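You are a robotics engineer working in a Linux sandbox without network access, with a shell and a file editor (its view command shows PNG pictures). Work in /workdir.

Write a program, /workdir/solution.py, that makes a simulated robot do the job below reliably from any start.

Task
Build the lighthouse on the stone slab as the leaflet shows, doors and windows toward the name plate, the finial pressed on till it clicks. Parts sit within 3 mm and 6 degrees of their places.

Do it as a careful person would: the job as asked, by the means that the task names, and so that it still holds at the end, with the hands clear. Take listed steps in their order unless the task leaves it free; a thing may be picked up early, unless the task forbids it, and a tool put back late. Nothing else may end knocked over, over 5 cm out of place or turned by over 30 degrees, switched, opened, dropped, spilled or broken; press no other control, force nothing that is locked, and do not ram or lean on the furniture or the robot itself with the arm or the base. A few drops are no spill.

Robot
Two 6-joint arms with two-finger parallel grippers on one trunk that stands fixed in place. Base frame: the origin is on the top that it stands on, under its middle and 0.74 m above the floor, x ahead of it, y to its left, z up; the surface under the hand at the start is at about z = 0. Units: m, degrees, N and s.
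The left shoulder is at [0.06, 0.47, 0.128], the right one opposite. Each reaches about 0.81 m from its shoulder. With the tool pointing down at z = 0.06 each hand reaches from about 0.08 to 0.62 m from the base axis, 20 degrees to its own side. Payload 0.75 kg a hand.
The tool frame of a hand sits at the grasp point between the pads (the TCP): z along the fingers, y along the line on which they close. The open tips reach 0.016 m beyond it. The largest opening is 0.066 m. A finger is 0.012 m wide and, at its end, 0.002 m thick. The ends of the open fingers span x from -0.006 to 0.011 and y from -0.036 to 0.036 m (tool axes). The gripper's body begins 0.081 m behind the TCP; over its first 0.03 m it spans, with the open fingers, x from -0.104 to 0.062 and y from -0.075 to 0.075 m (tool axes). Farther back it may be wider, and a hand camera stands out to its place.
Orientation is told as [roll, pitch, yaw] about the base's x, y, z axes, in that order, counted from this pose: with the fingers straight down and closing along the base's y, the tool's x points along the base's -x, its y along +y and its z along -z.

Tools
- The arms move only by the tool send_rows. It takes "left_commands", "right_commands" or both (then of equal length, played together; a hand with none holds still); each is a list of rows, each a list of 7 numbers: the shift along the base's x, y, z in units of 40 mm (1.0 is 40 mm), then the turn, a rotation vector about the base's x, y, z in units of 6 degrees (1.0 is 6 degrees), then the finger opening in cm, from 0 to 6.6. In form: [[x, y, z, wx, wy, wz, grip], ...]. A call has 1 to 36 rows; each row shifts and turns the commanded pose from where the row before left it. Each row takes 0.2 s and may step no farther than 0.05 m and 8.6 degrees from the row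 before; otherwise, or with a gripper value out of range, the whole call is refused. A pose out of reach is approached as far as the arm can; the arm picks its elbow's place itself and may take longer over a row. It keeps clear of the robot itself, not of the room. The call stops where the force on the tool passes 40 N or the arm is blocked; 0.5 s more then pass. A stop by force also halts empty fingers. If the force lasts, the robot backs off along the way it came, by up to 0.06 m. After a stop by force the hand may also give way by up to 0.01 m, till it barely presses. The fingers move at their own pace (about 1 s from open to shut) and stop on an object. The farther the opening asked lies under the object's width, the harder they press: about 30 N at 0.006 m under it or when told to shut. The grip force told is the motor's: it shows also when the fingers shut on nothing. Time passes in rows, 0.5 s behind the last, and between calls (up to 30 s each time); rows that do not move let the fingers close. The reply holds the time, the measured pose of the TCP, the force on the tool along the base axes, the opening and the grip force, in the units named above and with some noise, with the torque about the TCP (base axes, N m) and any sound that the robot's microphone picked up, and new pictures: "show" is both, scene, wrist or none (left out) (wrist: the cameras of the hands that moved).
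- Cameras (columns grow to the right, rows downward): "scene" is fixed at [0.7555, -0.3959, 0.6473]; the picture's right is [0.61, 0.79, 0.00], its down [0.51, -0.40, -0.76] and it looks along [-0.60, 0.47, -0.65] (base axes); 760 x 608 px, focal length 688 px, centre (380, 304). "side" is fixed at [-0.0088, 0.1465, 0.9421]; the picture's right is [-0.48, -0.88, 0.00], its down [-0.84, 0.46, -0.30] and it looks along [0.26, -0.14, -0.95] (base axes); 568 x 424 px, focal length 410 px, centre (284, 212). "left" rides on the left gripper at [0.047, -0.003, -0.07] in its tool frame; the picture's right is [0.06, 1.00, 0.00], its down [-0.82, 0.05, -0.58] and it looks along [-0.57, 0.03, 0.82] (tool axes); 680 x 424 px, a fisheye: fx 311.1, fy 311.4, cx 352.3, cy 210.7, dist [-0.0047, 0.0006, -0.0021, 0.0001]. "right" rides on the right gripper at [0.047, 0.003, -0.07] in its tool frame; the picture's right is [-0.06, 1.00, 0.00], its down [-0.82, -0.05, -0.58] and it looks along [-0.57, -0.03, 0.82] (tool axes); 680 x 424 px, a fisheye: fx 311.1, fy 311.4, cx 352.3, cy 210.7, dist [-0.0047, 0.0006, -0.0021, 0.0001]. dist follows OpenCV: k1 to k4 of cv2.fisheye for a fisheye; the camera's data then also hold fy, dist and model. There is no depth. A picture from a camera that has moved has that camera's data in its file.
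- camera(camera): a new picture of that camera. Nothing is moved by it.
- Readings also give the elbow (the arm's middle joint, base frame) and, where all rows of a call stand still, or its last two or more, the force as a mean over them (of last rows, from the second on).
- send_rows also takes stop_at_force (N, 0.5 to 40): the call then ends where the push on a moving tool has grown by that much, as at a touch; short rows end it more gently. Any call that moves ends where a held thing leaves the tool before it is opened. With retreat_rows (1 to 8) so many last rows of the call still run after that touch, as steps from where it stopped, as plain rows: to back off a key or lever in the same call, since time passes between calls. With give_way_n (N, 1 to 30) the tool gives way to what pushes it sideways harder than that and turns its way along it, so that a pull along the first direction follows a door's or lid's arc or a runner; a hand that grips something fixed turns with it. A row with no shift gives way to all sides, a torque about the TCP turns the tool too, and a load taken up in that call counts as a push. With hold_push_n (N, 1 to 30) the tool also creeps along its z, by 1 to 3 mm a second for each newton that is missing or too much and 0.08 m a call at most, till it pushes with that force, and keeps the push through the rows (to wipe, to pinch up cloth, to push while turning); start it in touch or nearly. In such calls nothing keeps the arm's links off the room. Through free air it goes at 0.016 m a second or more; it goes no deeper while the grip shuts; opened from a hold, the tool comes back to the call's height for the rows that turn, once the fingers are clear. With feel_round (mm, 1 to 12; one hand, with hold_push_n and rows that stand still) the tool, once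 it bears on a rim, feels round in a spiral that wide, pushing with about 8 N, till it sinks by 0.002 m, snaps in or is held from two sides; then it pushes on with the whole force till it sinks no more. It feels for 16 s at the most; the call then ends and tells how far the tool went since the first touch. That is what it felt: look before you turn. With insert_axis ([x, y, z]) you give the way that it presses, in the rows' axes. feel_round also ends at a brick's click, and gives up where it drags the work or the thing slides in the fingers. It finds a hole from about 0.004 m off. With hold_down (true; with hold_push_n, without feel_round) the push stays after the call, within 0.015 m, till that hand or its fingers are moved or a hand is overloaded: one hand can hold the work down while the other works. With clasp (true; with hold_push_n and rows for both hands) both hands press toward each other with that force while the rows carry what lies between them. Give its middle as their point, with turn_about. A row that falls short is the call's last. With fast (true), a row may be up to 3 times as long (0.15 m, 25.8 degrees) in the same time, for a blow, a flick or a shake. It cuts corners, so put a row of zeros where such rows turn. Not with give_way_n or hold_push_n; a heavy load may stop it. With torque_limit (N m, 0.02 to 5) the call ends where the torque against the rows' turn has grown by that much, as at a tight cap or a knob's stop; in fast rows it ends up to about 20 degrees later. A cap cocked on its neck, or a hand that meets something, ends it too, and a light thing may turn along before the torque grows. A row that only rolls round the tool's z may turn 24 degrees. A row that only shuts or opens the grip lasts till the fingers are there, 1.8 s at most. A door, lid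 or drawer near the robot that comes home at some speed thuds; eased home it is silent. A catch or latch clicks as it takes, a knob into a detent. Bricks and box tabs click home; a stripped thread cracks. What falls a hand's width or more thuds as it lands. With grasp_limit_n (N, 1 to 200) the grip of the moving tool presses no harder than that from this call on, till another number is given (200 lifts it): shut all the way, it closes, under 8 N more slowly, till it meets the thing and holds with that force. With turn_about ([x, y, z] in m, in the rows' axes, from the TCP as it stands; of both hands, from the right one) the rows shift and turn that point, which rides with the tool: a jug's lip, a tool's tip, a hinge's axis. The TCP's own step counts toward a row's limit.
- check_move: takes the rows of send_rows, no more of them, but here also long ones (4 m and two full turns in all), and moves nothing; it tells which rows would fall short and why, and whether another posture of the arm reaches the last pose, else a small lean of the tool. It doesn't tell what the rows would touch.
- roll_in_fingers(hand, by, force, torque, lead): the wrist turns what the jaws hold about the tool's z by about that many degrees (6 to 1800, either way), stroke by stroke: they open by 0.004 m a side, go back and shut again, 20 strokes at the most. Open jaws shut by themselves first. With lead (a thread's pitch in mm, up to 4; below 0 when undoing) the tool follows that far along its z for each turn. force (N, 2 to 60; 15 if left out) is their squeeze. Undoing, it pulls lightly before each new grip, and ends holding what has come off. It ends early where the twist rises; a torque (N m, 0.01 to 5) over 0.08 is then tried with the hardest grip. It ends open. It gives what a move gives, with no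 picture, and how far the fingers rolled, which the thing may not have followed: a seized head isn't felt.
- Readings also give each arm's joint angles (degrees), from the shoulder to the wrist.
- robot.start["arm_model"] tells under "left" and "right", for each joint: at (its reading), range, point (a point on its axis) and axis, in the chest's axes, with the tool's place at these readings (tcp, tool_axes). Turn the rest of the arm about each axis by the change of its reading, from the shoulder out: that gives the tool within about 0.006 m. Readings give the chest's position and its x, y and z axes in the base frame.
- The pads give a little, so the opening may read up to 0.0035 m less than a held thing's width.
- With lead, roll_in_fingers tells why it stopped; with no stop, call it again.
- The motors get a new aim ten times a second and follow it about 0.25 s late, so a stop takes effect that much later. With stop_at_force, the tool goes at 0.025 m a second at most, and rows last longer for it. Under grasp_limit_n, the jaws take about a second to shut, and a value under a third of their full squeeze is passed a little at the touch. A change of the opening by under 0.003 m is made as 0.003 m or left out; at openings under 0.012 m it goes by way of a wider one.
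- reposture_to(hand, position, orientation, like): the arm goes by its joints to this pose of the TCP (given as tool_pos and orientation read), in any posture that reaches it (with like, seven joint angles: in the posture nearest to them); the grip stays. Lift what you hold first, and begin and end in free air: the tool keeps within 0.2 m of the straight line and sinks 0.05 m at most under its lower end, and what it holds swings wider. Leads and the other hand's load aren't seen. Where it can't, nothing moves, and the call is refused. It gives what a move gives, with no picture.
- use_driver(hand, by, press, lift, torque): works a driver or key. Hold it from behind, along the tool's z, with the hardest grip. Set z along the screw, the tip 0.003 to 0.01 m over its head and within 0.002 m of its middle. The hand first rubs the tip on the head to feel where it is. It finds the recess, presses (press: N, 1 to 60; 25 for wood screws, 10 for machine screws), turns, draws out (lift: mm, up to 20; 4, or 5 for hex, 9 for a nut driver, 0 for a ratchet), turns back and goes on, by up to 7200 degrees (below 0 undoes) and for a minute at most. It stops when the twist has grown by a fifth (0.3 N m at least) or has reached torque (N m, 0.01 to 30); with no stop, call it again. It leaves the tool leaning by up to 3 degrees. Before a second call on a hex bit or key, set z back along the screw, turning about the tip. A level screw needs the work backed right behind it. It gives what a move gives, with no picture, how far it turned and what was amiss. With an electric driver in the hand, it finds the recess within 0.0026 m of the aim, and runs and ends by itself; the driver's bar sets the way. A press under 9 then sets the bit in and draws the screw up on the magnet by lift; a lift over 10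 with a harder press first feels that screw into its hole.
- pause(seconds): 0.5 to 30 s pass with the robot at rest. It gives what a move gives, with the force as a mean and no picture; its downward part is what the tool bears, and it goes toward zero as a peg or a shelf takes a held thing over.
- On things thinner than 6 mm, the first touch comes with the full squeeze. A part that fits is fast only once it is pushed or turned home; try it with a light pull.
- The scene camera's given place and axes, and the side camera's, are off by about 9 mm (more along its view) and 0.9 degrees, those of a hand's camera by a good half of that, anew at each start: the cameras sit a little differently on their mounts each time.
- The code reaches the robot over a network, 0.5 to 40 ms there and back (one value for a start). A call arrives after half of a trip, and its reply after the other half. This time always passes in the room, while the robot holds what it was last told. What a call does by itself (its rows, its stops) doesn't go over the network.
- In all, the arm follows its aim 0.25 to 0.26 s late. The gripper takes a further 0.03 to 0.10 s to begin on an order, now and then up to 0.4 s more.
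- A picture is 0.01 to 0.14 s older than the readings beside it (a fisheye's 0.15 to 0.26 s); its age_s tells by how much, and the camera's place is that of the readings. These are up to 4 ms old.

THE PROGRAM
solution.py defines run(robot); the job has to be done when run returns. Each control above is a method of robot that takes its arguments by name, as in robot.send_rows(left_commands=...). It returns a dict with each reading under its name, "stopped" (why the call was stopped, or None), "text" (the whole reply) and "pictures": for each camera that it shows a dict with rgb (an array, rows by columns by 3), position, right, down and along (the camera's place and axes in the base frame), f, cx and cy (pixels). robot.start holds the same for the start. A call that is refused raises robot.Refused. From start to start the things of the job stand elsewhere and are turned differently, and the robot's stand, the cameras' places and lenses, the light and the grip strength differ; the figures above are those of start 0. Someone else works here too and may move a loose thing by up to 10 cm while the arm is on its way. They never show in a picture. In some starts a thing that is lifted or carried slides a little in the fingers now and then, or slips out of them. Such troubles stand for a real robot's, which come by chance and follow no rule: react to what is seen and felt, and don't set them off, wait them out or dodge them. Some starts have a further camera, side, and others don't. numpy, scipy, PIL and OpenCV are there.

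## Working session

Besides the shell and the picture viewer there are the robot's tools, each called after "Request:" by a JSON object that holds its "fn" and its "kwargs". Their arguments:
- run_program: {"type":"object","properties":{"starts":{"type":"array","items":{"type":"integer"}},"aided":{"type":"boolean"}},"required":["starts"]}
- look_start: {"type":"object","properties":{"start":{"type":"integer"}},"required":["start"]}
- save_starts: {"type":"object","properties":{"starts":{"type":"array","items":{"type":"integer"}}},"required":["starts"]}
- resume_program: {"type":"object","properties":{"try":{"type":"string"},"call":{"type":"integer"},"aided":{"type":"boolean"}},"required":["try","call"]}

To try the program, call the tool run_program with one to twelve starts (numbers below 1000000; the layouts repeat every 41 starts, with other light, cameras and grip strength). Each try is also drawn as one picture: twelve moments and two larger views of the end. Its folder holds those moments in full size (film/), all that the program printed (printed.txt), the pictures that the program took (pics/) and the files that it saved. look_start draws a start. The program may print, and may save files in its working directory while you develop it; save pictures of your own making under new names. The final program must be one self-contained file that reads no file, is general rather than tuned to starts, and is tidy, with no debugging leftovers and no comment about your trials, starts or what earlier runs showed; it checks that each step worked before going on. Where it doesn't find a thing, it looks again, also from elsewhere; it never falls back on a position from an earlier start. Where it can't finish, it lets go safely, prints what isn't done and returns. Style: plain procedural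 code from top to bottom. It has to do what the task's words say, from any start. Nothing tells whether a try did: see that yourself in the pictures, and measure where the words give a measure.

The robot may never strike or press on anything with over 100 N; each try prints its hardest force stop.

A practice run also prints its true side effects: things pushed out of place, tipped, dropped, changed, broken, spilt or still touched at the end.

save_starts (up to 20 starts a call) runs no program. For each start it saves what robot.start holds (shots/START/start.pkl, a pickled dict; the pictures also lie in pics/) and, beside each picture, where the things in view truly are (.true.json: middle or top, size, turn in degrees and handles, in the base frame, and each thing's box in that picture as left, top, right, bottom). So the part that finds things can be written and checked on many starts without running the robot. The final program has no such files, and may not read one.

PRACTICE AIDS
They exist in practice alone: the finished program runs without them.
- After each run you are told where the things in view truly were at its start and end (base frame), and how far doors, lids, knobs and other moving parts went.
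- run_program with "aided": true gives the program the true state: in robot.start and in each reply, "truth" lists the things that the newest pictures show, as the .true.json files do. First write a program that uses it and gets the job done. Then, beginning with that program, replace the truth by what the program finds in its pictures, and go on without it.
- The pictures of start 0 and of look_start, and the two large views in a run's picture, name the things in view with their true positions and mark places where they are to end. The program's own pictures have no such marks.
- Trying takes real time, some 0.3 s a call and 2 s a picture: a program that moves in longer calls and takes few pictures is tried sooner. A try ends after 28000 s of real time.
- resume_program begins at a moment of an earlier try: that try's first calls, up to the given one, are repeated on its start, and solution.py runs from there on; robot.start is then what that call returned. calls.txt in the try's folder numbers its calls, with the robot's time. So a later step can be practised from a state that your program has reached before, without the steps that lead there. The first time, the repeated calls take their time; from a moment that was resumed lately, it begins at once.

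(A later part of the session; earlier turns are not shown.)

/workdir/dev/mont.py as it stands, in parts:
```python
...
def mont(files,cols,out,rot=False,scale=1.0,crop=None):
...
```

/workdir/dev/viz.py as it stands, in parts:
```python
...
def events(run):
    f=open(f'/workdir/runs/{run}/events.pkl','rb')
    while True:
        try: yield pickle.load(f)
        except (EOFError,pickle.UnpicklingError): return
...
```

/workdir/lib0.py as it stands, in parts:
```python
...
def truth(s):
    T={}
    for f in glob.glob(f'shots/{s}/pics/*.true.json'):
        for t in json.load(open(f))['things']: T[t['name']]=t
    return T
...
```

```bash
cd /workdir; cat dev/p5_arm.py dev/p6_world.py dev/p7_motion.py
```

```text
# ---------------------------------------------------------------- the arms' geometry

def about(axis, angle):
    c, s = np.cos(angle), np.sin(angle)
    return np.array({"y": [[c, 0, s], [0, 1, 0], [-s, 0, c]], "z": [[c, -s, 0], [s, c, 0], [0, 0, 1]]}[axis])


def tool_axes(azimuth, tilt):
    """Fingers that close level and lean from straight down toward azimuth, with the camera under them."""
    return about("z", azimuth) @ about("y", np.pi - tilt)


def read_tool(reply, side):
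    turn = Rotation.from_euler("xyz", reply[side + "_orientation"], degrees=True).as_matrix()
    return pose(reply[side + "_tool_pos"], turn @ tool_axes(0, 0))


def make_arm(start, side):
    """An arm's links and limits from the robot's model of it, and its state at the start."""
    model = start["arm_model"][side]
    shoulder, elbow, wrist = np.array(model["point"])[[1, 3, 5]]
    upper = elbow - shoulder
    limits = np.radians(np.array(model["range"])[[0, 1, 3, 4, 5, 6]])
    crook = np.arctan2(np.hypot(*upper[:2]) * np.sign(upper[:2] @ (wrist - shoulder)[:2]), upper[2]) - model["at"][1] * DEG
    limits[1:3] += [[crook], [-crook]]
    arm = dict(side=side, shoulder=shoulder + start["chest position"], limits=limits,
               links=np.linalg.norm([upper, wrist - elbow, model["tcp"] - wrist], axis=1),
               tool=read_tool(start, side), width=start[side + "_grip_width"], opening=WIDEST)
    arm.update(q=joints_for(arm, arm["tool"]), command=arm["tool"], T=arm["tool"], offsets=np.zeros(6), lead=np.zeros(6), holds=None)
    return arm


def chain(arm, q):
    """The tool's pose for joint angles q, and each joint's place and axis."""
    R, p, places, axes = np.eye(3), arm["shoulder"], [], []
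    for axis, angle, length in zip("zyyzyz", q, (0, arm["links"][0], 0, arm["links"][1], 0, arm["links"][2])):
        places.append(p), axes.append(R[:, "xyz".index(axis)])
        R = R @ about(axis, angle)
        p = p + length * R[:, 2]
    return pose(p, R), np.array(places), np.array(axes)


def tool_at(arm, q):
    return chain(arm, q)[0]


def jacobian(arm, q):
    T, places, axes = chain(arm, q)
    return np.c_[np.cross(axes, T[:3, 3] - places), axes].T


def joints_for(arm, T):
    """Joint angles (elbow up, wrist bent down) for a pose of the tool; out of reach, the elbow comes out straight."""
    upper, fore, hand = arm["links"]
    x, y, z = T[:3, 3] - hand * T[:3, 2] - arm["shoulder"]
    elbow = np.arccos(np.clip((x * x + y * y + z * z - upper ** 2 - fore ** 2) / (2 * upper * fore), -1, 1))
    lift = np.arctan2(np.hypot(x, y), z) - np.arctan2(fore * np.sin(elbow), upper + fore * np.cos(elbow))
    R = (about("z", np.arctan2(y, x)) @ about("y", lift + elbow)).T @ T[:3, :3]
    return np.array([np.arctan2(y, x), lift, elbow, np.arctan2(R[1, 2], R[0, 2]), np.arccos(np.clip(R[2, 2], -1, 1)),
                     np.arctan2(R[2, 1], -R[2, 0])])


def true_joints(arm, T):
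    """The motors' angles that put the hand truly at T, by what the pictures have shown of the arm's errors."""
    return joints_for(arm, T @ inverse(arm["T"]) @ tool_at(arm, arm["q"] + arm["offsets"])) - arm["offsets"]


def true_tool(arm, q):
    return tool_at(arm, q + arm["offsets"]) @ inverse(tool_at(arm, arm["q"] + arm["offsets"])) @ arm["T"]


def joint_room(arm, q):
    """How far the joints are from their ends, from a straight elbow and from a straight wrist."""
    return min((q - arm["limits"][:, 0]).min(), (arm["limits"][:, 1] - q).min(), q[2] - 14 * DEG, q[4] - 12 * DEG)


# ---------------------------------------------------------------- what is believed about the arms and the things

def make_world(robot):
    """One joint estimate holds both hands' true poses, the things' poses and the errors of the joints' readings."""
    arms = {side: make_arm(robot.start, side) for side in ("left", "right")}
    things = {name: dict(name=name, shape=form, T=np.eye(4), known=False) for name, form in SHAPES.items()}
    movers = [*arms.values(), *things.values()]
    cov = np.eye(6 * (len(movers) + 2)) * MM ** 2
    for k, mover in enumerate(movers):
        mover["rows"] = slice(6 * k, 6 * k + 6)
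    world = dict(robot=robot, arms=arms, things=things, movers=movers, cov=cov)
    for k, arm in enumerate(arms.values(), len(movers)):
        arm["joint_rows"] = slice(6 * k, 6 * k + 6)
        spreads = np.vstack([own_jacobian(arm, arm["q"]), np.eye(6)]) * JOINT_ERROR
        both = np.r_[arm["rows"], arm["joint_rows"]]
        cov[np.ix_(both, both)] = spreads @ spreads.T + np.diag([2 * MM] * 3 + [DEG] * 3 + [0] * 6) ** 2
    return world


def own_jacobian(arm, q):
    return np.kron(np.eye(2), tool_at(arm, q + arm["offsets"])[:3, :3].T) @ jacobian(arm, q + arm["offsets"])


def believe(world, thing, T, sigma):
    """Take a thing to be at T, give or take sigma, whatever was believed before."""
    rows = thing["rows"]
    world["cov"][rows, :] = world["cov"][:, rows] = 0
    world["cov"][rows, rows] = spread(T, sigma)
    thing.update(T=T, known=True)


def doubt(world, thing, sigma):
    world["cov"][thing["rows"], thing["rows"]] += spread(thing["T"], sigma)


def known_things(world, but=()):
    return [thing for thing in world["things"].values() if thing["known"] and not any(thing is other for other in but)]


def take_readings(world, reply):
    """Carry the hands' poses, and what they hold, along with the motors' readings."""
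    for side, arm in world["arms"].items():
        tool = read_tool(reply, side)
        q = joints_for(arm, tool)
        T, cov = true_tool(arm, q), world["cov"]
        riders = np.zeros((len(cov), 6))
        riders[arm["rows"]] = np.eye(6)
        if arm["holds"] is not None:
            grip = inverse(arm["T"]) @ arm["holds"]["T"]
            riders[arm["holds"]["rows"]], arm["holds"]["T"] = adjoint(grip), T @ grip
        carry = np.eye(len(cov))
        carry[:, arm["joint_rows"]] += riders @ (own_jacobian(arm, q) - own_jacobian(arm, arm["q"]))
        way = np.linalg.norm(q - arm["q"])
        world["cov"] = carry @ cov @ carry.T + riders @ np.diag(np.repeat(DRIFT, 3) ** 2 * way) @ riders.T
        arm.update(T=T, q=q, tool=tool, width=reply[side + "_grip_width"], force=np.array(reply[side + "_contact_force"]))


def calibrate_camera(world, arm):
    """Find how the hand's camera sits on its mount from the open fingers in its first picture."""
    view = make_view(world["robot"].start["pictures"][arm["side"]])
    blades = dict(shape=jaws(arm["width"]), T=arm["tool"])
    mask_out(view, shape(*jaws(arm["width"] - 4 * MM, True)["solids"][2:]), arm["tool"])
    lever = adjoint(inverse(view["T"]) @ arm["tool"])
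    fit(view, [blades], [], [blades], lever @ np.diag([5 * MM] * 3 + [0.4 * DEG] * 3) ** 2 @ lever.T, (30, 20, 10, 5, 3, 2))
    arm.update(mount=inverse(blades["T"]) @ view["T"], gain=1.0)
    return blades["support"]


def take_view(world, arm):
    """A new picture of a hand's camera, at the pose that it is believed to have."""
    send(world, arm, [arm["command"]])
    view = make_view(world["robot"].camera(camera=arm["side"])["pictures"][arm["side"]], arm["gain"])
    view["T"] = arm["T"] @ arm["mount"]
    mask_out(view, jaws(arm["width"], True), arm["T"])
    return view


def update(world, arm, view, chosen, reaches, matches=None):
    """Bring all beliefs in line with the chosen things' edges in a picture."""
    step, world["cov"] = fit(view, chosen, known_things(world, chosen), world["movers"], world["cov"], reaches, arm, matches)
    for each in world["arms"].values():
        each["offsets"] = each["offsets"] + step[each["joint_rows"]]


# ---------------------------------------------------------------- keeping clear of things

def surface_points(form, spacing):
    """Points along a shape's edges."""
    return np.vstack([outline(form, eye, spacing)[0] for eye in ([9.0, 0, 0], [0, 9.0, 0])[:1 + ("profile" in form["solids"][0])]])


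def hand_points(width):
    """Points that stand for the gripper, in the tool's frame, and the room that each needs."""
    body = shape(box(-35, 35, -75, 75, -108, -81, "finger"), box(-12, 12, -75, 75, -108, -81, "finger"),
                 box(20, 63, -13, 13, -92, -68, "finger"), box(-104, -25, -32, 32, -140, -93, "finger"),
                 box(-28, 28, -30, 30, -230, -108, "finger"))
    points = np.vstack([surface_points(jaws(width), 4 * MM), surface_points(jaws(width, True), 12 * MM), surface_points(body, 14 * MM)])
    return points, np.clip(1 * MM + 0.07 * (16 * MM - points[:, 2]), 0, 15 * MM)


def clearance(points, room, obstacles):
    """The least distance of the points from the table and the obstacles, beyond the room that they need."""
    least = (points[:, 2] - room).min()
    for body in obstacles:
        local = apply(inverse(body["T"]), points)
        near = np.maximum(body["shape"]["low"] - local, local - body["shape"]["high"]).max(1) - room < min(least, 0.04)
        for solid in body["shape"]["solids"] if near.any() else ():
            p, planes = local[near], solid.get("planes", solid.get("hull"))
            if "profile" in solid:
                p = np.c_[np.hypot(*(p - solid["at"])[:, :2].T), p[:, 2]]
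            least = min(least, ((p @ planes[:, :-1].T + planes[:, -1]).max(1) - room[near]).min())
    return min(least, 0.04)


def arm_clearance(arm, q, hand, obstacles):
    """The clearance of the hand's points and the forearm with the joints at q."""
    elbow, wrist = chain(arm, q + arm["offsets"])[1][[2, 4]]
    points = np.vstack([apply(true_tool(arm, q), hand[0]), np.linspace(elbow, wrist, 10)])
    return clearance(points, np.r_[hand[1], [0.045] * 10], obstacles + [TRUNK])


# ---------------------------------------------------------------- moving

def send(world, arm, commands, **options):
    """Lead the hand through these commanded poses, in rows of a size that the robot takes."""
    rows = []
    for T in commands:
        step = difference(T, arm["command"]) / np.repeat([0.04, 6 * DEG], 3)
        count = int(max(np.linalg.norm(step[:3]) / 1.2, np.linalg.norm(step[3:]) / 1.4)) + 1
        rows += [[*(step / count).tolist(), arm["opening"] * 100]] * count
        arm["command"] = T
    for first in range(0, len(rows), 36):
        reply = world["robot"].send_rows(**{arm["side"] + "_commands": rows[first:first + 36]}, show="none", **options)
        take_readings(world, reply)
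        if reply["stopped"] or "as far as the arm can" in reply["text"]:
            arm["command"] = arm["tool"]
            reply["stopped"] = reply["stopped"] or "out of reach"
            break
    return reply


def led(arm, q):
    """The command that brings the motors to q, allowing for how they trailed it when they last came to rest."""
    return pose(arm["lead"][:3]) @ tool_at(arm, q) @ pose(R=rot(arm["lead"][3:]))


def lifted_joints(arm, T, level):
    """Joints for the hand lifted from T to this level, drawn in toward the shoulder as far as that needs."""
    inward = unit((arm["shoulder"] - T[:3, 3]) * [1, 1, 0])
    for pull in np.arange(0, 0.2, 0.02):
        q = true_joints(arm, pose(pull * inward + max(0, level - T[2, 3]) * UP) @ T)
        if joint_room(arm, q) > 0:
            return q
    return true_joints(arm, T)


def joint_path(arm, stations):
    path = []
    for a, b in zip(stations, stations[1:]):
        count = int(np.abs(b - a) @ [0.6, 0.6, 0.45, 0.2, 0.3, 0.25] / 0.04) + 1
        path += list(a + np.outer(np.arange(1, count + 1) / count, b - a))
    return path


def travel(world, arm, goal):
    """Move the hand to a pose in free air, by the lowest way that keeps it and its load clear of everything."""
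    hand, held = hand_points(arm["width"]), arm["holds"]
    if held is not None:
        load = apply(inverse(arm["T"]) @ held["T"], surface_points(held["shape"], 10 * MM))
        hand = np.vstack([hand[0], load]), np.r_[hand[1], [3 * MM] * len(load)]
    obstacles, end = known_things(world, [held]), true_joints(arm, goal)
    wanted = min(22 * MM, *[arm_clearance(arm, q, hand, obstacles) - 3 * MM for q in (arm["q"], end)])
    best = None
    for level in np.arange(min(arm["T"][2, 3], goal[2, 3]), 0.42, 0.03):
        rise, fall = lifted_joints(arm, arm["T"], level), lifted_joints(arm, goal, level)
        path = joint_path(arm, [arm["q"], rise, rise, fall, fall, end])
        room = min(arm_clearance(arm, q, hand, obstacles) for q in path)
        if best is None or room > best[0] + MM:
            best = room, path
        if room >= wanted:
            break
    return not send(world, arm, [led(arm, q) for q in best[1]])["stopped"]


def steer(world, arm, error):
    """Shift the command by what the hand is off; turns too small for the motors to follow are left out."""
    turn = error[3:] * (np.linalg.norm(error[3:]) > 0.5 * DEG)
    return send(world, arm, [nudged(arm["command"], np.r_[error[:3], turn] * share) for share in
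                             np.linspace(0, 1, int(np.linalg.norm(error[:3]) / (12 * MM)) + 2)[1:]])


def settle(world, arm, goal, sideways=0.6 * MM, height=1.5 * MM, tries=10):
    """Bring the hand to a pose close by, correcting the command by the readings."""
    for _ in range(tries):
        error = difference(goal, arm["T"])
        if np.hypot(*error[:2]) < sideways and abs(error[2]) < height and np.linalg.norm(error[3:]) < DEG:
            arm["lead"] = np.r_[(arm["command"] - arm["tool"])[:3, 3], rotvec(arm["tool"][:3, :3].T @ arm["command"][:3, :3])]
            return True
        if steer(world, arm, error)["stopped"]:
            break
    return False


def set_fingers(world, arm, opening, **options):
    arm["opening"] = float(np.clip(opening, 0, WIDEST))
    return send(world, arm, [arm["command"]] * 2, **options)


def camera_pose(arm, point, distance, azimuth, slant):
    """The hand's pose from which its camera sees a point, slant degrees off the plumb line."""
    R = tool_axes(azimuth, slant - 35 * DEG)
    return pose(point - R @ (arm["mount"][:3, 3] + distance * arm["mount"][:3, 2]), R)
```

```bash
cd /workdir; cat dev/p8_search.py dev/x_rec.py dev/x_survey.py dev/viz.py dev/t_boot.py dev/t_parts.py dev/mk.py dev/mont.py; cat lib0.py
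```

```text
# ---------------------------------------------------------------- finding things

def tones(rgb):
    """Brightness and two measures of hue, on a log scale."""
    logs = np.log(np.asarray(rgb, np.float32) + 10)
    return logs.mean(-1), logs[..., 0] - logs[..., 1], logs[..., 2] - logs[..., 1]


def paint_map(view, paint):
    """For each pixel, how well it passes for this paint in light or shade."""
    if paint not in view:
        (light, red, blue), (full, red0, blue0) = tones(cv2.GaussianBlur(view["rgb"], (0, 0), 0.7)), tones(PALETTE[paint])
        low, high = BRIGHTNESS.get(paint, (-0.7, 0.3))
        hue = np.hypot(red - red0, blue - blue0) / (0.05 + 0.22 * np.hypot(red0, blue0))
        view[paint] = np.exp(-0.5 * hue ** 2 - 0.5 * ((light - full - (light - full).clip(low, high)) / 0.08) ** 2).astype(np.float32)
    return view[paint]


def balance_colours(arm, view):
    """Set the camera's gains so that the grey table comes out as in the palette."""
    pixels = view["rgb"][(view["free"] > 0) & (rays_of(view, pixel_grid(view))[..., 2] < -0.75)]
    grey = np.median(pixels[np.hypot(*tones(pixels)[1:]) < 0.25], axis=0)
    for _ in range(4):
        grey = np.median(pixels[np.abs(np.log((pixels + 1) / grey)).max(1) < 0.2], axis=0)
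    gain = PALETTE["table"] / grey
    arm["gain"] = arm["gain"] * gain
    view.update(rgb=np.float32(view["rgb"] * gain), opponent=np.float32(view["rgb"] * gain @ OPPONENT))


def ground_under(world, xy, but):
    """Height of the table, tray or slab under a spot."""
    for name, height in (("left tray", TRAY_FLOOR * MM), ("right tray", TRAY_FLOOR * MM), ("slab", 24 * MM)):
        base = world["things"][name]
        if base["known"] and but["name"] in PARTS and (np.abs(apply(inverse(base["T"]), [*xy, 0])[:2]) < base["shape"]["high"][:2]).all():
            return height
    return 0.0


def blobs(world, view, thing, count):
    """Spots of the table, not taken by other things, where a patch of the thing's colour and size shows."""
    cell, size = 2.5 * MM, thing["shape"]["high"] - thing["shape"]["low"]
    xy = np.stack(np.meshgrid(np.arange(0.05, 0.75, cell), np.arange(-0.6, 0.6, cell), indexing="ij"), -1)
    pixels = project(view, np.dstack([xy, np.full(xy.shape[:2], min(size[2] / 2, 0.02) + 3 * MM)]))
    seen = sample(paint_map(view, KEY_PAINT[thing["name"]]), pixels) * in_sight(view, pixels)
    sigma = min(size[:2]) / cell / 3
    score = cv2.GaussianBlur(seen, (0, 0), sigma) - 0.7 * cv2.GaussianBlur(seen, (0, 0), 2 * sigma)
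    peaks = (score == cv2.dilate(score, np.ones((int(2 * sigma) + 3,) * 2))) & (score > 0.02)
    spots = xy[peaks][np.argsort(-score[peaks])]
    return [spot for spot in spots[:30] if not taken(world, spot, thing)][:count]


def taken(world, xy, thing):
    """Whether a spot lies within the outline of another known thing, other than one that this thing can stand on."""
    for other in known_things(world, [thing]):
        if other["name"] in PARTS or other["name"] == "leaflet" or thing["name"] not in PARTS:
            local = apply(inverse(other["T"]), [*xy, middle(other)[2]])
            if other["T"][2, 3] < 0.035 and ((local > 0.8 * other["shape"]["low"]) & (local < 0.8 * other["shape"]["high"])).all():
                return True
    return False


def attitudes(thing):
    """The ways in which a thing may stand or lie on level ground, as poses over the origin."""
    name, high = thing["name"], thing["shape"]["high"]
    turns = {"slab": 360, "leaflet": 360, "left tray": 180, "right tray": 180, "cottage": 180, "roof": 180}.get(name, 1)
    ways = [upright(0, 0, 0, yaw * DEG) for yaw in range(0, turns, 15)]
    if name == "finial":
        ways += [upright(0, 0, 0, yaw * DEG) @ pose((-high[2] / 2, 0, high[0]), about("y", 90 * DEG)) for yaw in range(0, 360, 20)]
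    return ways


def near_pose(view, body, others, radius):
    """The shift over the table, up to radius, that best puts a body's edges on those in a coarse picture, and its merit."""
    pixel = np.linalg.norm(middle(body) - view["T"][:3, 3]) / view["focal"][0]
    factor = int(np.clip(size_of(body) / pixel / 45, 1, 8))
    coarse = shrunk(view, factor)
    edges = expected_edges(coarse, [body], others, 5.0)
    if len(edges["local"]) < 8:
        return 0, body["T"]
    steps = np.arange(-radius, radius, 2.5 * factor * pixel)
    shifts = np.stack(np.meshgrid(steps - steps.mean(), steps - steps.mean(), [0]), -1).reshape(-1, 3)
    merit = edge_merit(coarse, edges, project(coarse, apply(body["T"], edges["local"]) + shifts[:, None]), 1)[1]
    merit = merit.max(-1).sum(-1) / (len(edges["local"]) + 8)
    return merit.max(), pose(shifts[merit.argmax()]) @ body["T"]


def resting(T, sideways):
    """How uncertain the pose of a thing that rests on level ground is."""
    return [sideways, sideways, 0.3 * MM, *[0.2 * DEG if T[2, 2] > 0.9 else 3 * DEG] * 2, 15 * DEG]


def best_match(world, arm, view, thing):
    """The most convincing sight of a thing anywhere on the table in this picture, as a body of its own."""
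    others, guesses, best = known_things(world, [thing]), [], dict(score=0)
    for spot in blobs(world, view, thing, 4):
        ground = pose((*spot, ground_under(world, spot, thing)))
        guesses += [near_pose(view, dict(thing, T=ground @ way), others, 0.25 * size_of(thing)) for way in attitudes(thing)]
    for _, T in sorted(guesses, key=lambda guess: -guess[0])[:4]:
        body, lever = dict(thing, T=T, rest=T), adjoint(inverse(arm["T"]) @ T)
        cov = spread(T, resting(T, 20 * MM)) + lever @ world["cov"][arm["rows"], arm["rows"]] @ lever.T
        across = size_of(body) / np.linalg.norm(middle(body) - view["T"][:3, 3]) * view["focal"][0]
        fit(view, [body], others, [body], cov, [reach for reach in (24, 16, 12, 8, 4) if reach < across / 8] + [3, 2, 2])
        body["score"] = body["support"] * min(1, body["edges"] / min(0.6 * across, 120))
        best = max(best, body, key=lambda match: match["score"])
    return best


def adopt(world, arm, view, thing, match):
    """Take a match for the thing: a new place for it or, if it is known already, a correction of the hand's pose."""
    if not thing["known"]:
        turn = about("z", yaw_of(match["T"] @ inverse(match["rest"])))
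        believe(world, thing, pose((*match["T"][:2, 3], match["rest"][2, 3]), turn @ match["rest"][:3, :3]), resting(match["rest"], 0.1))
    update(world, arm, view, [thing], (100, 3, 2), match["matches"])


def blur_of(world, arm, view, thing):
    """By how many pixels a thing may lie off its expected place in the picture."""
    link = np.zeros((6, len(world["cov"])))
    link[:, thing["rows"]], link[:, arm["rows"]] = np.eye(6), -adjoint(inverse(arm["T"]) @ thing["T"])
    ray = (middle(thing) - view["T"][:3, 3]) @ thing["T"][:3, :3]
    across = np.cross(unit(ray), link[:3].T).T
    return np.sqrt(np.trace(across @ world["cov"] @ across.T)) / np.linalg.norm(ray) * view["focal"][0]


def track(world, arm, view):
    """Fit all known things that the picture shows. Returns those that should be in plain sight but aren't there."""
    chosen, missing = [], []
    for thing in known_things(world):
        thing.update(edges=0, support=0)
        corners = apply(thing["T"], surface_points(thing["shape"], size_of(thing) / 5))
        if thing["name"] != "leaflet" and in_sight(view, project(view, corners)).mean() > 0.15:
            chosen.append(thing)
    saved = [mover["T"] for mover in world["movers"]], [each["offsets"] for each in world["arms"].values()], world["cov"]
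    while chosen:
        reach = 4 + 3 * max(blur_of(world, arm, view, thing) for thing in chosen)
        update(world, arm, view, chosen, [r for r in (48, 32, 20, 12, 7) if r < 1.4 * reach] + [4, 2])
        failed = [thing for thing in chosen if thing["support"] < ENOUGH and thing["edges"]]
        if not failed:
            break
        missing += [thing for thing in failed if thing["edges"] >= 25]
        chosen = [thing for thing in chosen if thing["support"] >= ENOUGH]
        for mover, T in zip(world["movers"], saved[0]):
            mover["T"] = T
        for each, offsets in zip(world["arms"].values(), saved[1]):
            each["offsets"] = offsets
        world["cov"], view["T"] = saved[2], arm["T"] @ arm["mount"]
    return missing


import pickle, time, traceback
class Recorder:
    def __init__(s,robot): s.r=robot; s.start=robot.start; s.Refused=robot.Refused; s.f=open('events.pkl','wb'); pickle.dump(('start',{},robot.start),s.f); s.n=0; s.pics=0
    def __getattr__(s,k):
        def call(**kw):
            r=getattr(s.r,k)(**kw); s.n+=1; s.pics+=len(r.get('pictures') or ()); s.last=r; pickle.dump((k,kw,r),s.f); s.f.flush(); return r
        return call
np.set_printoptions(precision=1,suppress=True,linewidth=200)
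SC=np.array([1e3]*3+[1/DEG]*3)
def run(robot):
    robot=Recorder(robot); world=make_world(robot); arms=world['arms']; truth={}
    for s,a in arms.items():
        calibrate_camera(world,a); k=1 if s=='left' else -1
        send(world,a,[raised(a['command'],.31-a['T'][2,3])])
    for s,a in arms.items():
        k=1 if s=='left' else -1
        travel(world,a,camera_pose(a,np.array([.34,.17*k,0]),.4,k*90*DEG,0))
    for s,a in arms.items():
        take_view(world,a); truth.update({t['name']:t for t in robot.last['truth']})
    truth.update({t['name']:t for t in robot.start['truth']})
    t=truth['lighthouse leaflet']; believe(world,world['things']['leaflet'],upright(*t['centre'][:2],0,t['yaw']*DEG),[.01]*6)
    def park(a):
        k=np.sign(a['shoulder'][1]); travel(world,a,pose((.34,.42*k,.32),tool_axes(0,0)))
    park(arms['right'])
    for s,a in arms.items():
        k=1 if s=='left' else -1
        c=np.array([t['centre'] for n,t in truth.items() if 'tray' in n and t['centre'][1]*k>0][0]); az=np.arctan2(*(c-a['shoulder'])[1::-1])
        for d,sl,D in((0,30,.26),(k*120,25,.26),(-k*110,25,.26)):
            travel(world,a,camera_pose(a,c,D,az+d*DEG,sl*DEG)); take_view(world,a)
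        c=np.array(truth['stone slab']['centre']); az=np.arctan2(*(c-a['shoulder'])[1::-1])
        travel(world,a,camera_pose(a,c,.24,az,45*DEG)); take_view(world,a)
        if s=='left': park(a)
import sys; sys.path.insert(0,'/workdir/dev'); import mk; mk.load()
from _all import *
import pickle, glob
from mont import mont
np.set_printoptions(precision=1,suppress=True,linewidth=200)
SC=np.array([1e3]*3+[1/DEG]*3)
NAMES={'stone slab':'slab','black gallery':'gallery','yellow lamp':'lamp','clear lantern':'lantern','green dome':'dome','white cottage':'cottage','red roof':'roof','orange life ring':'life ring','brass finial':'finial','lighthouse leaflet':'leaflet'}
def tname(t): return ('left tray' if t['centre'][1]>0 else 'right tray') if 'tray' in t['name'] else NAMES.get(t['name'],t['name'])
def events(run):
    f=open(f'/workdir/runs/{run}/events.pkl','rb')
    while True:
        try: yield pickle.load(f)
        except (EOFError,pickle.UnpicklingError): return
def roi_of(view,body,m=12,size=None):
    f=body['shape'];c=np.array([(x,y,z) for x in(f['low'][0],f['high'][0]) for y in(f['low'][1],f['high'][1]) for z in(f['low'][2],f['high'][2])])
    u=project(view,apply(body['T'],c));H,W=view['rgb'].shape[:2]
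    c=(u.min(0)+u.max(0))/2; s=size or (u.max(0)-u.min(0)).max()/2+m; s=min(s,H/2-1)
    c=np.clip(c,s,(W-s,H-s))
    return int(c[0]-s),int(c[1]-s),int(c[0]+s),int(c[1]+s)
def overlay(view,chosen,others=[],roi=None,k=1,flip=True,size=None,text=None):
    H,W=view['rgb'].shape[:2]; x0,y0,x1,y1=roi or (0,0,W,H)
    if size: k=size/(x1-x0)
    im=cv2.resize(view['rgb'][y0:y1,x0:x1,::-1].clip(0,255).astype(np.uint8),None,fx=k,fy=k,interpolation=cv2.INTER_CUBIC)
    if chosen:
        e=matched_edges(view,chosen,others,2)
        for u,f,m in zip(e['pixel'],e['found'],e['merit']):
            q=((u-(x0,y0)+.5)*k-.5).round().astype(int)
            good=m>0.2 and np.linalg.norm(u-f)<1
            cv2.circle(im,tuple(q.tolist()),1 if k>1.5 else 0,(0,255,0) if good else (255,0,255),-1)
    im=np.ascontiguousarray(im[::-1,::-1]) if flip else im
    if text: cv2.putText(im,text,(3,13),0,0.45,(0,255,255),1)
    return im
from viz import *
import time
class Fake: pass
def replay(run):
    E=list(events(run)); robot=Fake(); robot.start=E[0][2]; world=make_world(robot); truth={}
    for k,kw,r in E: truth.update({tname(t):t for t in r.get('truth',[])})
    for a in world['arms'].values(): calibrate_camera(world,a)
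    for k,kw,r in E[1:]:
        if k=='send_rows': take_readings(world,r)
        if k=='camera':
            a=world['arms'][kw['camera']]; v=make_view(r['pictures'][kw['camera']],a['gain']); v['T']=a['T']@a['mount']; mask_out(v,jaws(a['width'],True),a['T'])
            yield world,a,v,truth
def err(th,truth):
    t=truth[th['name']]; return np.r_[(middle(th)-t['centre'])*1e3,wrap(yaw_of(th['T'])-t['yaw']*DEG,np.pi)/DEG]
if __name__=='__main__':
  ims=[]
  for run in sys.argv[1:]:
    for i,(w,a,v,truth) in enumerate(replay(run)):
        if i>=2: break
        balance_colours(a,v); out=f'{run} {a["side"]} gain {(a["gain"]*100).round()}'
        for n in('slab',a['side']+' tray','leaflet'):
            th=w['things'][n]; t0=time.time(); m=best_match(w,a,v,th); out+=f' | {n} {m["support"]:.2f}/{m["edges"]} {time.time()-t0:.1f}s'
            if m['support']>.12: adopt(w,a,v,th,m); out+=f' >{th["support"]:.2f} {err(th,truth)}'
        print(out); ims.append(overlay(v,known_things(w),text=run))
  mont(ims[:6],2,'v/a.jpg')
from t_boot import *
ims=[]
for run in sys.argv[1:]:
    print(run)
    for i,(w,a,v,truth) in enumerate(replay(run)):
        T=w['things']
        if i<2:
            balance_colours(a,v)
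            for n in('slab',a['side']+' tray'): adopt(w,a,v,T[n],best_match(w,a,v,T[n]))
        before=a['T']; t0=time.time(); miss=track(w,a,v); out=f' {i} {a["side"][0]} d{difference(a["T"],before)*SC} {time.time()-t0:.1f}s miss {[(m["name"],round(m["support"],2)) for m in miss]}'
        if i in(2,6):
            for n in PARTS:
                if (truth[n]['centre'][1]>0)!=(a['side']=='left'): continue
                th=T[n]; m=best_match(w,a,v,th)
                out+=f' | {n[:6]} {m["score"]:.2f}'
                if m['score']>ENOUGH:
                    adopt(w,a,v,th,m); e=err(th,truth)[:2]
                    if np.hypot(*e)>8: out+=f' WRONG{e}'
            out+=f' {time.time()-t0:.1f}s'
            ims.append(overlay(v,known_things(w),text=run,roi=(140,20,560,424)))
        if i in(2,6) or miss: print(out)
    print('  err',{n[:4]:tuple(err(t,truth)[:2].round().astype(int).tolist()) for n,t in T.items() if t['known']},[a['offsets']/DEG for a in w['arms'].values()])
mont(ims[:12],4,'v/a.jpg')
import glob,sys,types
def load(upto=9):
    src=''.join(open(f).read() for f in sorted(glob.glob('/workdir/dev/p[0-9]_*.py')) if int(f.split('/p')[-1][0])<=upto)
    open('/workdir/dev/_all.py','w').write(src)
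    return src
if __name__=='__main__':
    open('/workdir/solution.py','w').write(load()+''.join(open(f).read() for f in sys.argv[1:]))
import sys, cv2, numpy as np
def mont(files,cols,out,rot=False,scale=1.0,crop=None):
    ims=[]
    for f in files:
        im=cv2.imread(f) if isinstance(f,str) else f
        if crop: im=im[crop[1]:crop[3],crop[0]:crop[2]]
        if rot: im=im[::-1,::-1]
        if scale!=1: im=cv2.resize(im,None,fx=scale,fy=scale,interpolation=cv2.INTER_CUBIC if scale>1 else cv2.INTER_AREA)
        im=np.ascontiguousarray(im)
        if isinstance(f,str): cv2.putText(im,f.split('/')[-1][:-4],(4,14),0,0.5,(0,255,255),1)
        ims.append(im)
    H=max(i.shape[0] for i in ims);W=max(i.shape[1] for i in ims)
    ims=[np.pad(i,((0,H-i.shape[0]),(0,W-i.shape[1]),(0,0))) for i in ims]
    while len(ims)%cols: ims.append(np.zeros_like(ims[0]))
    cv2.imwrite(out,np.vstack([np.hstack(ims[i:i+cols]) for i in range(0,len(ims),cols)]),[cv2.IMWRITE_JPEG_QUALITY,92])
import pickle, json, glob, numpy as np
def truth(s):
    T={}
    for f in glob.glob(f'shots/{s}/pics/*.true.json'):
        for t in json.load(open(f))['things']: T[t['name']]=t
    return T
def start(s): return pickle.load(open(f'shots/{s}/start.pkl','rb'))
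```

View /workdir/start0/pics/000_scene.png

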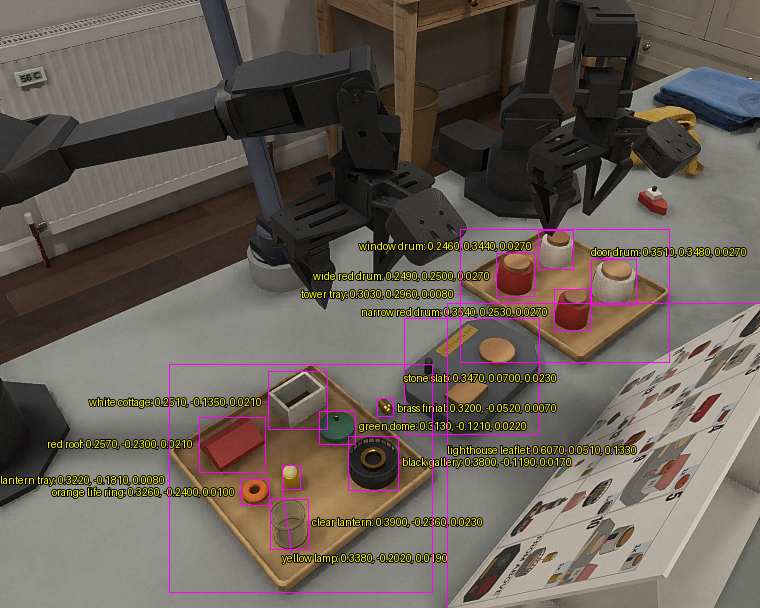

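```bash
cd /workdir; export OMP_NUM_THREADS=1; python3 -c "
from lib0 import *
for n,t in truth(0).items(): print({k:v for k,v in t.items() if k!='box'})
"; cat > /tmp/m.py <<'E'
import sys; sys.path.insert(0,'/workdir/dev')
from viz import *
ims=[r['pictures'][kw['camera']]['rgb'][::-1,::-1,::-1] for k,kw,r in events('012_start0') if k=='camera']
mont([ims[i] for i in (0,1,2,6,5,7)],2,'v/a.jpg')
E
python3 /tmp/m.py
```

```text
{'name': 'stone slab', 'centre': [0.347, 0.07, 0.023], 'size': [0.18, 0.12, 0.046], 'yaw': -82.0, 'tilt': 0, 'foot_top_z': [0.0, 0.046]}
{'name': 'door drum', 'centre': [0.351, 0.348, 0.027], 'size': [0.058, 0.058, 0.044], 'yaw': -88.0, 'tilt': 0, 'foot_top_z': [0.005, 0.049]}
{'name': 'wide red drum', 'centre': [0.249, 0.25, 0.027], 'size': [0.054, 0.054, 0.044], 'yaw': -88.0, 'tilt': 0, 'foot_top_z': [0.005, 0.049]}
{'name': 'window drum', 'centre': [0.246, 0.344, 0.027], 'size': [0.05, 0.05, 0.044], 'yaw': -88.0, 'tilt': 0, 'foot_top_z': [0.005, 0.049]}
{'name': 'narrow red drum', 'centre': [0.354, 0.253, 0.027], 'size': [0.046, 0.046, 0.044], 'yaw': -88.0, 'tilt': 0, 'foot_top_z': [0.005, 0.049]}
{'name': 'black gallery', 'centre': [0.38, -0.119, 0.017], 'size': [0.056, 0.056, 0.023], 'yaw': -86.0, 'tilt': 0, 'foot_top_z': [0.005, 0.028]}
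{'name': 'yellow lamp', 'centre': [0.338, -0.202, 0.019], 'size': [0.018, 0.018, 0.027], 'yaw': 28.0, 'tilt': 0, 'foot_top_z': [0.005, 0.032]}
{'name': 'clear lantern', 'centre': [0.39, -0.236, 0.023], 'size': [0.035, 0.035, 0.036], 'yaw': -86.0, 'tilt': 0, 'foot_top_z': [0.005, 0.041]}
{'name': 'green dome', 'centre': [0.313, -0.121, 0.022], 'size': [0.042, 0.042, 0.034], 'yaw': -86.0, 'tilt': 0, 'foot_top_z': [0.005, 0.039]}
{'name': 'white cottage', 'centre': [0.251, -0.135, 0.021], 'size': [0.056, 0.04, 0.032], 'yaw': -86.0, 'tilt': 0, 'foot_top_z': [0.005, 0.037]}
{'name': 'red roof', 'centre': [0.257, -0.23, 0.021], 'size': [0.06, 0.046, 0.031], 'yaw': -86.0, 'tilt': 0, 'foot_top_z': [0.005, 0.036]}
{'name': 'orange life ring', 'centre': [0.326, -0.24, 0.01], 'size': [0.029, 0.029, 0.01], 'yaw': -86.0, 'tilt': 0, 'foot_top_z': [0.005, 0.015]}
{'name': 'brass finial', 'centre': [0.32, -0.052, 0.007], 'size': [0.015, 0.015, 0.021], 'yaw': -103.0, 'tilt': 88, 'foot_top_z': [-0.004, 0.018]}
{'name': 'lantern tray', 'centre': [0.322, -0.181, 0.008], 'size': [0.21, 0.225, 0.016], 'yaw': -86.0, 'tilt': 0, 'foot_top_z': [0.0, 0.016]}
{'name': 'tower tray', 'centre': [0.303, 0.296, 0.008], 'size': [0.21, 0.225, 0.016], 'yaw': -88.0, 'tilt': 0, 'foot_top_z': [0.0, 0.016]}
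{'name': 'lighthouse leaflet', 'centre': [0.607, 0.051, 0.133], 'size': [0.42, 0.193, 0.265], 'yaw': -79.0, 'tilt': 0, 'foot_top_z': [0.0, 0.265]}
```

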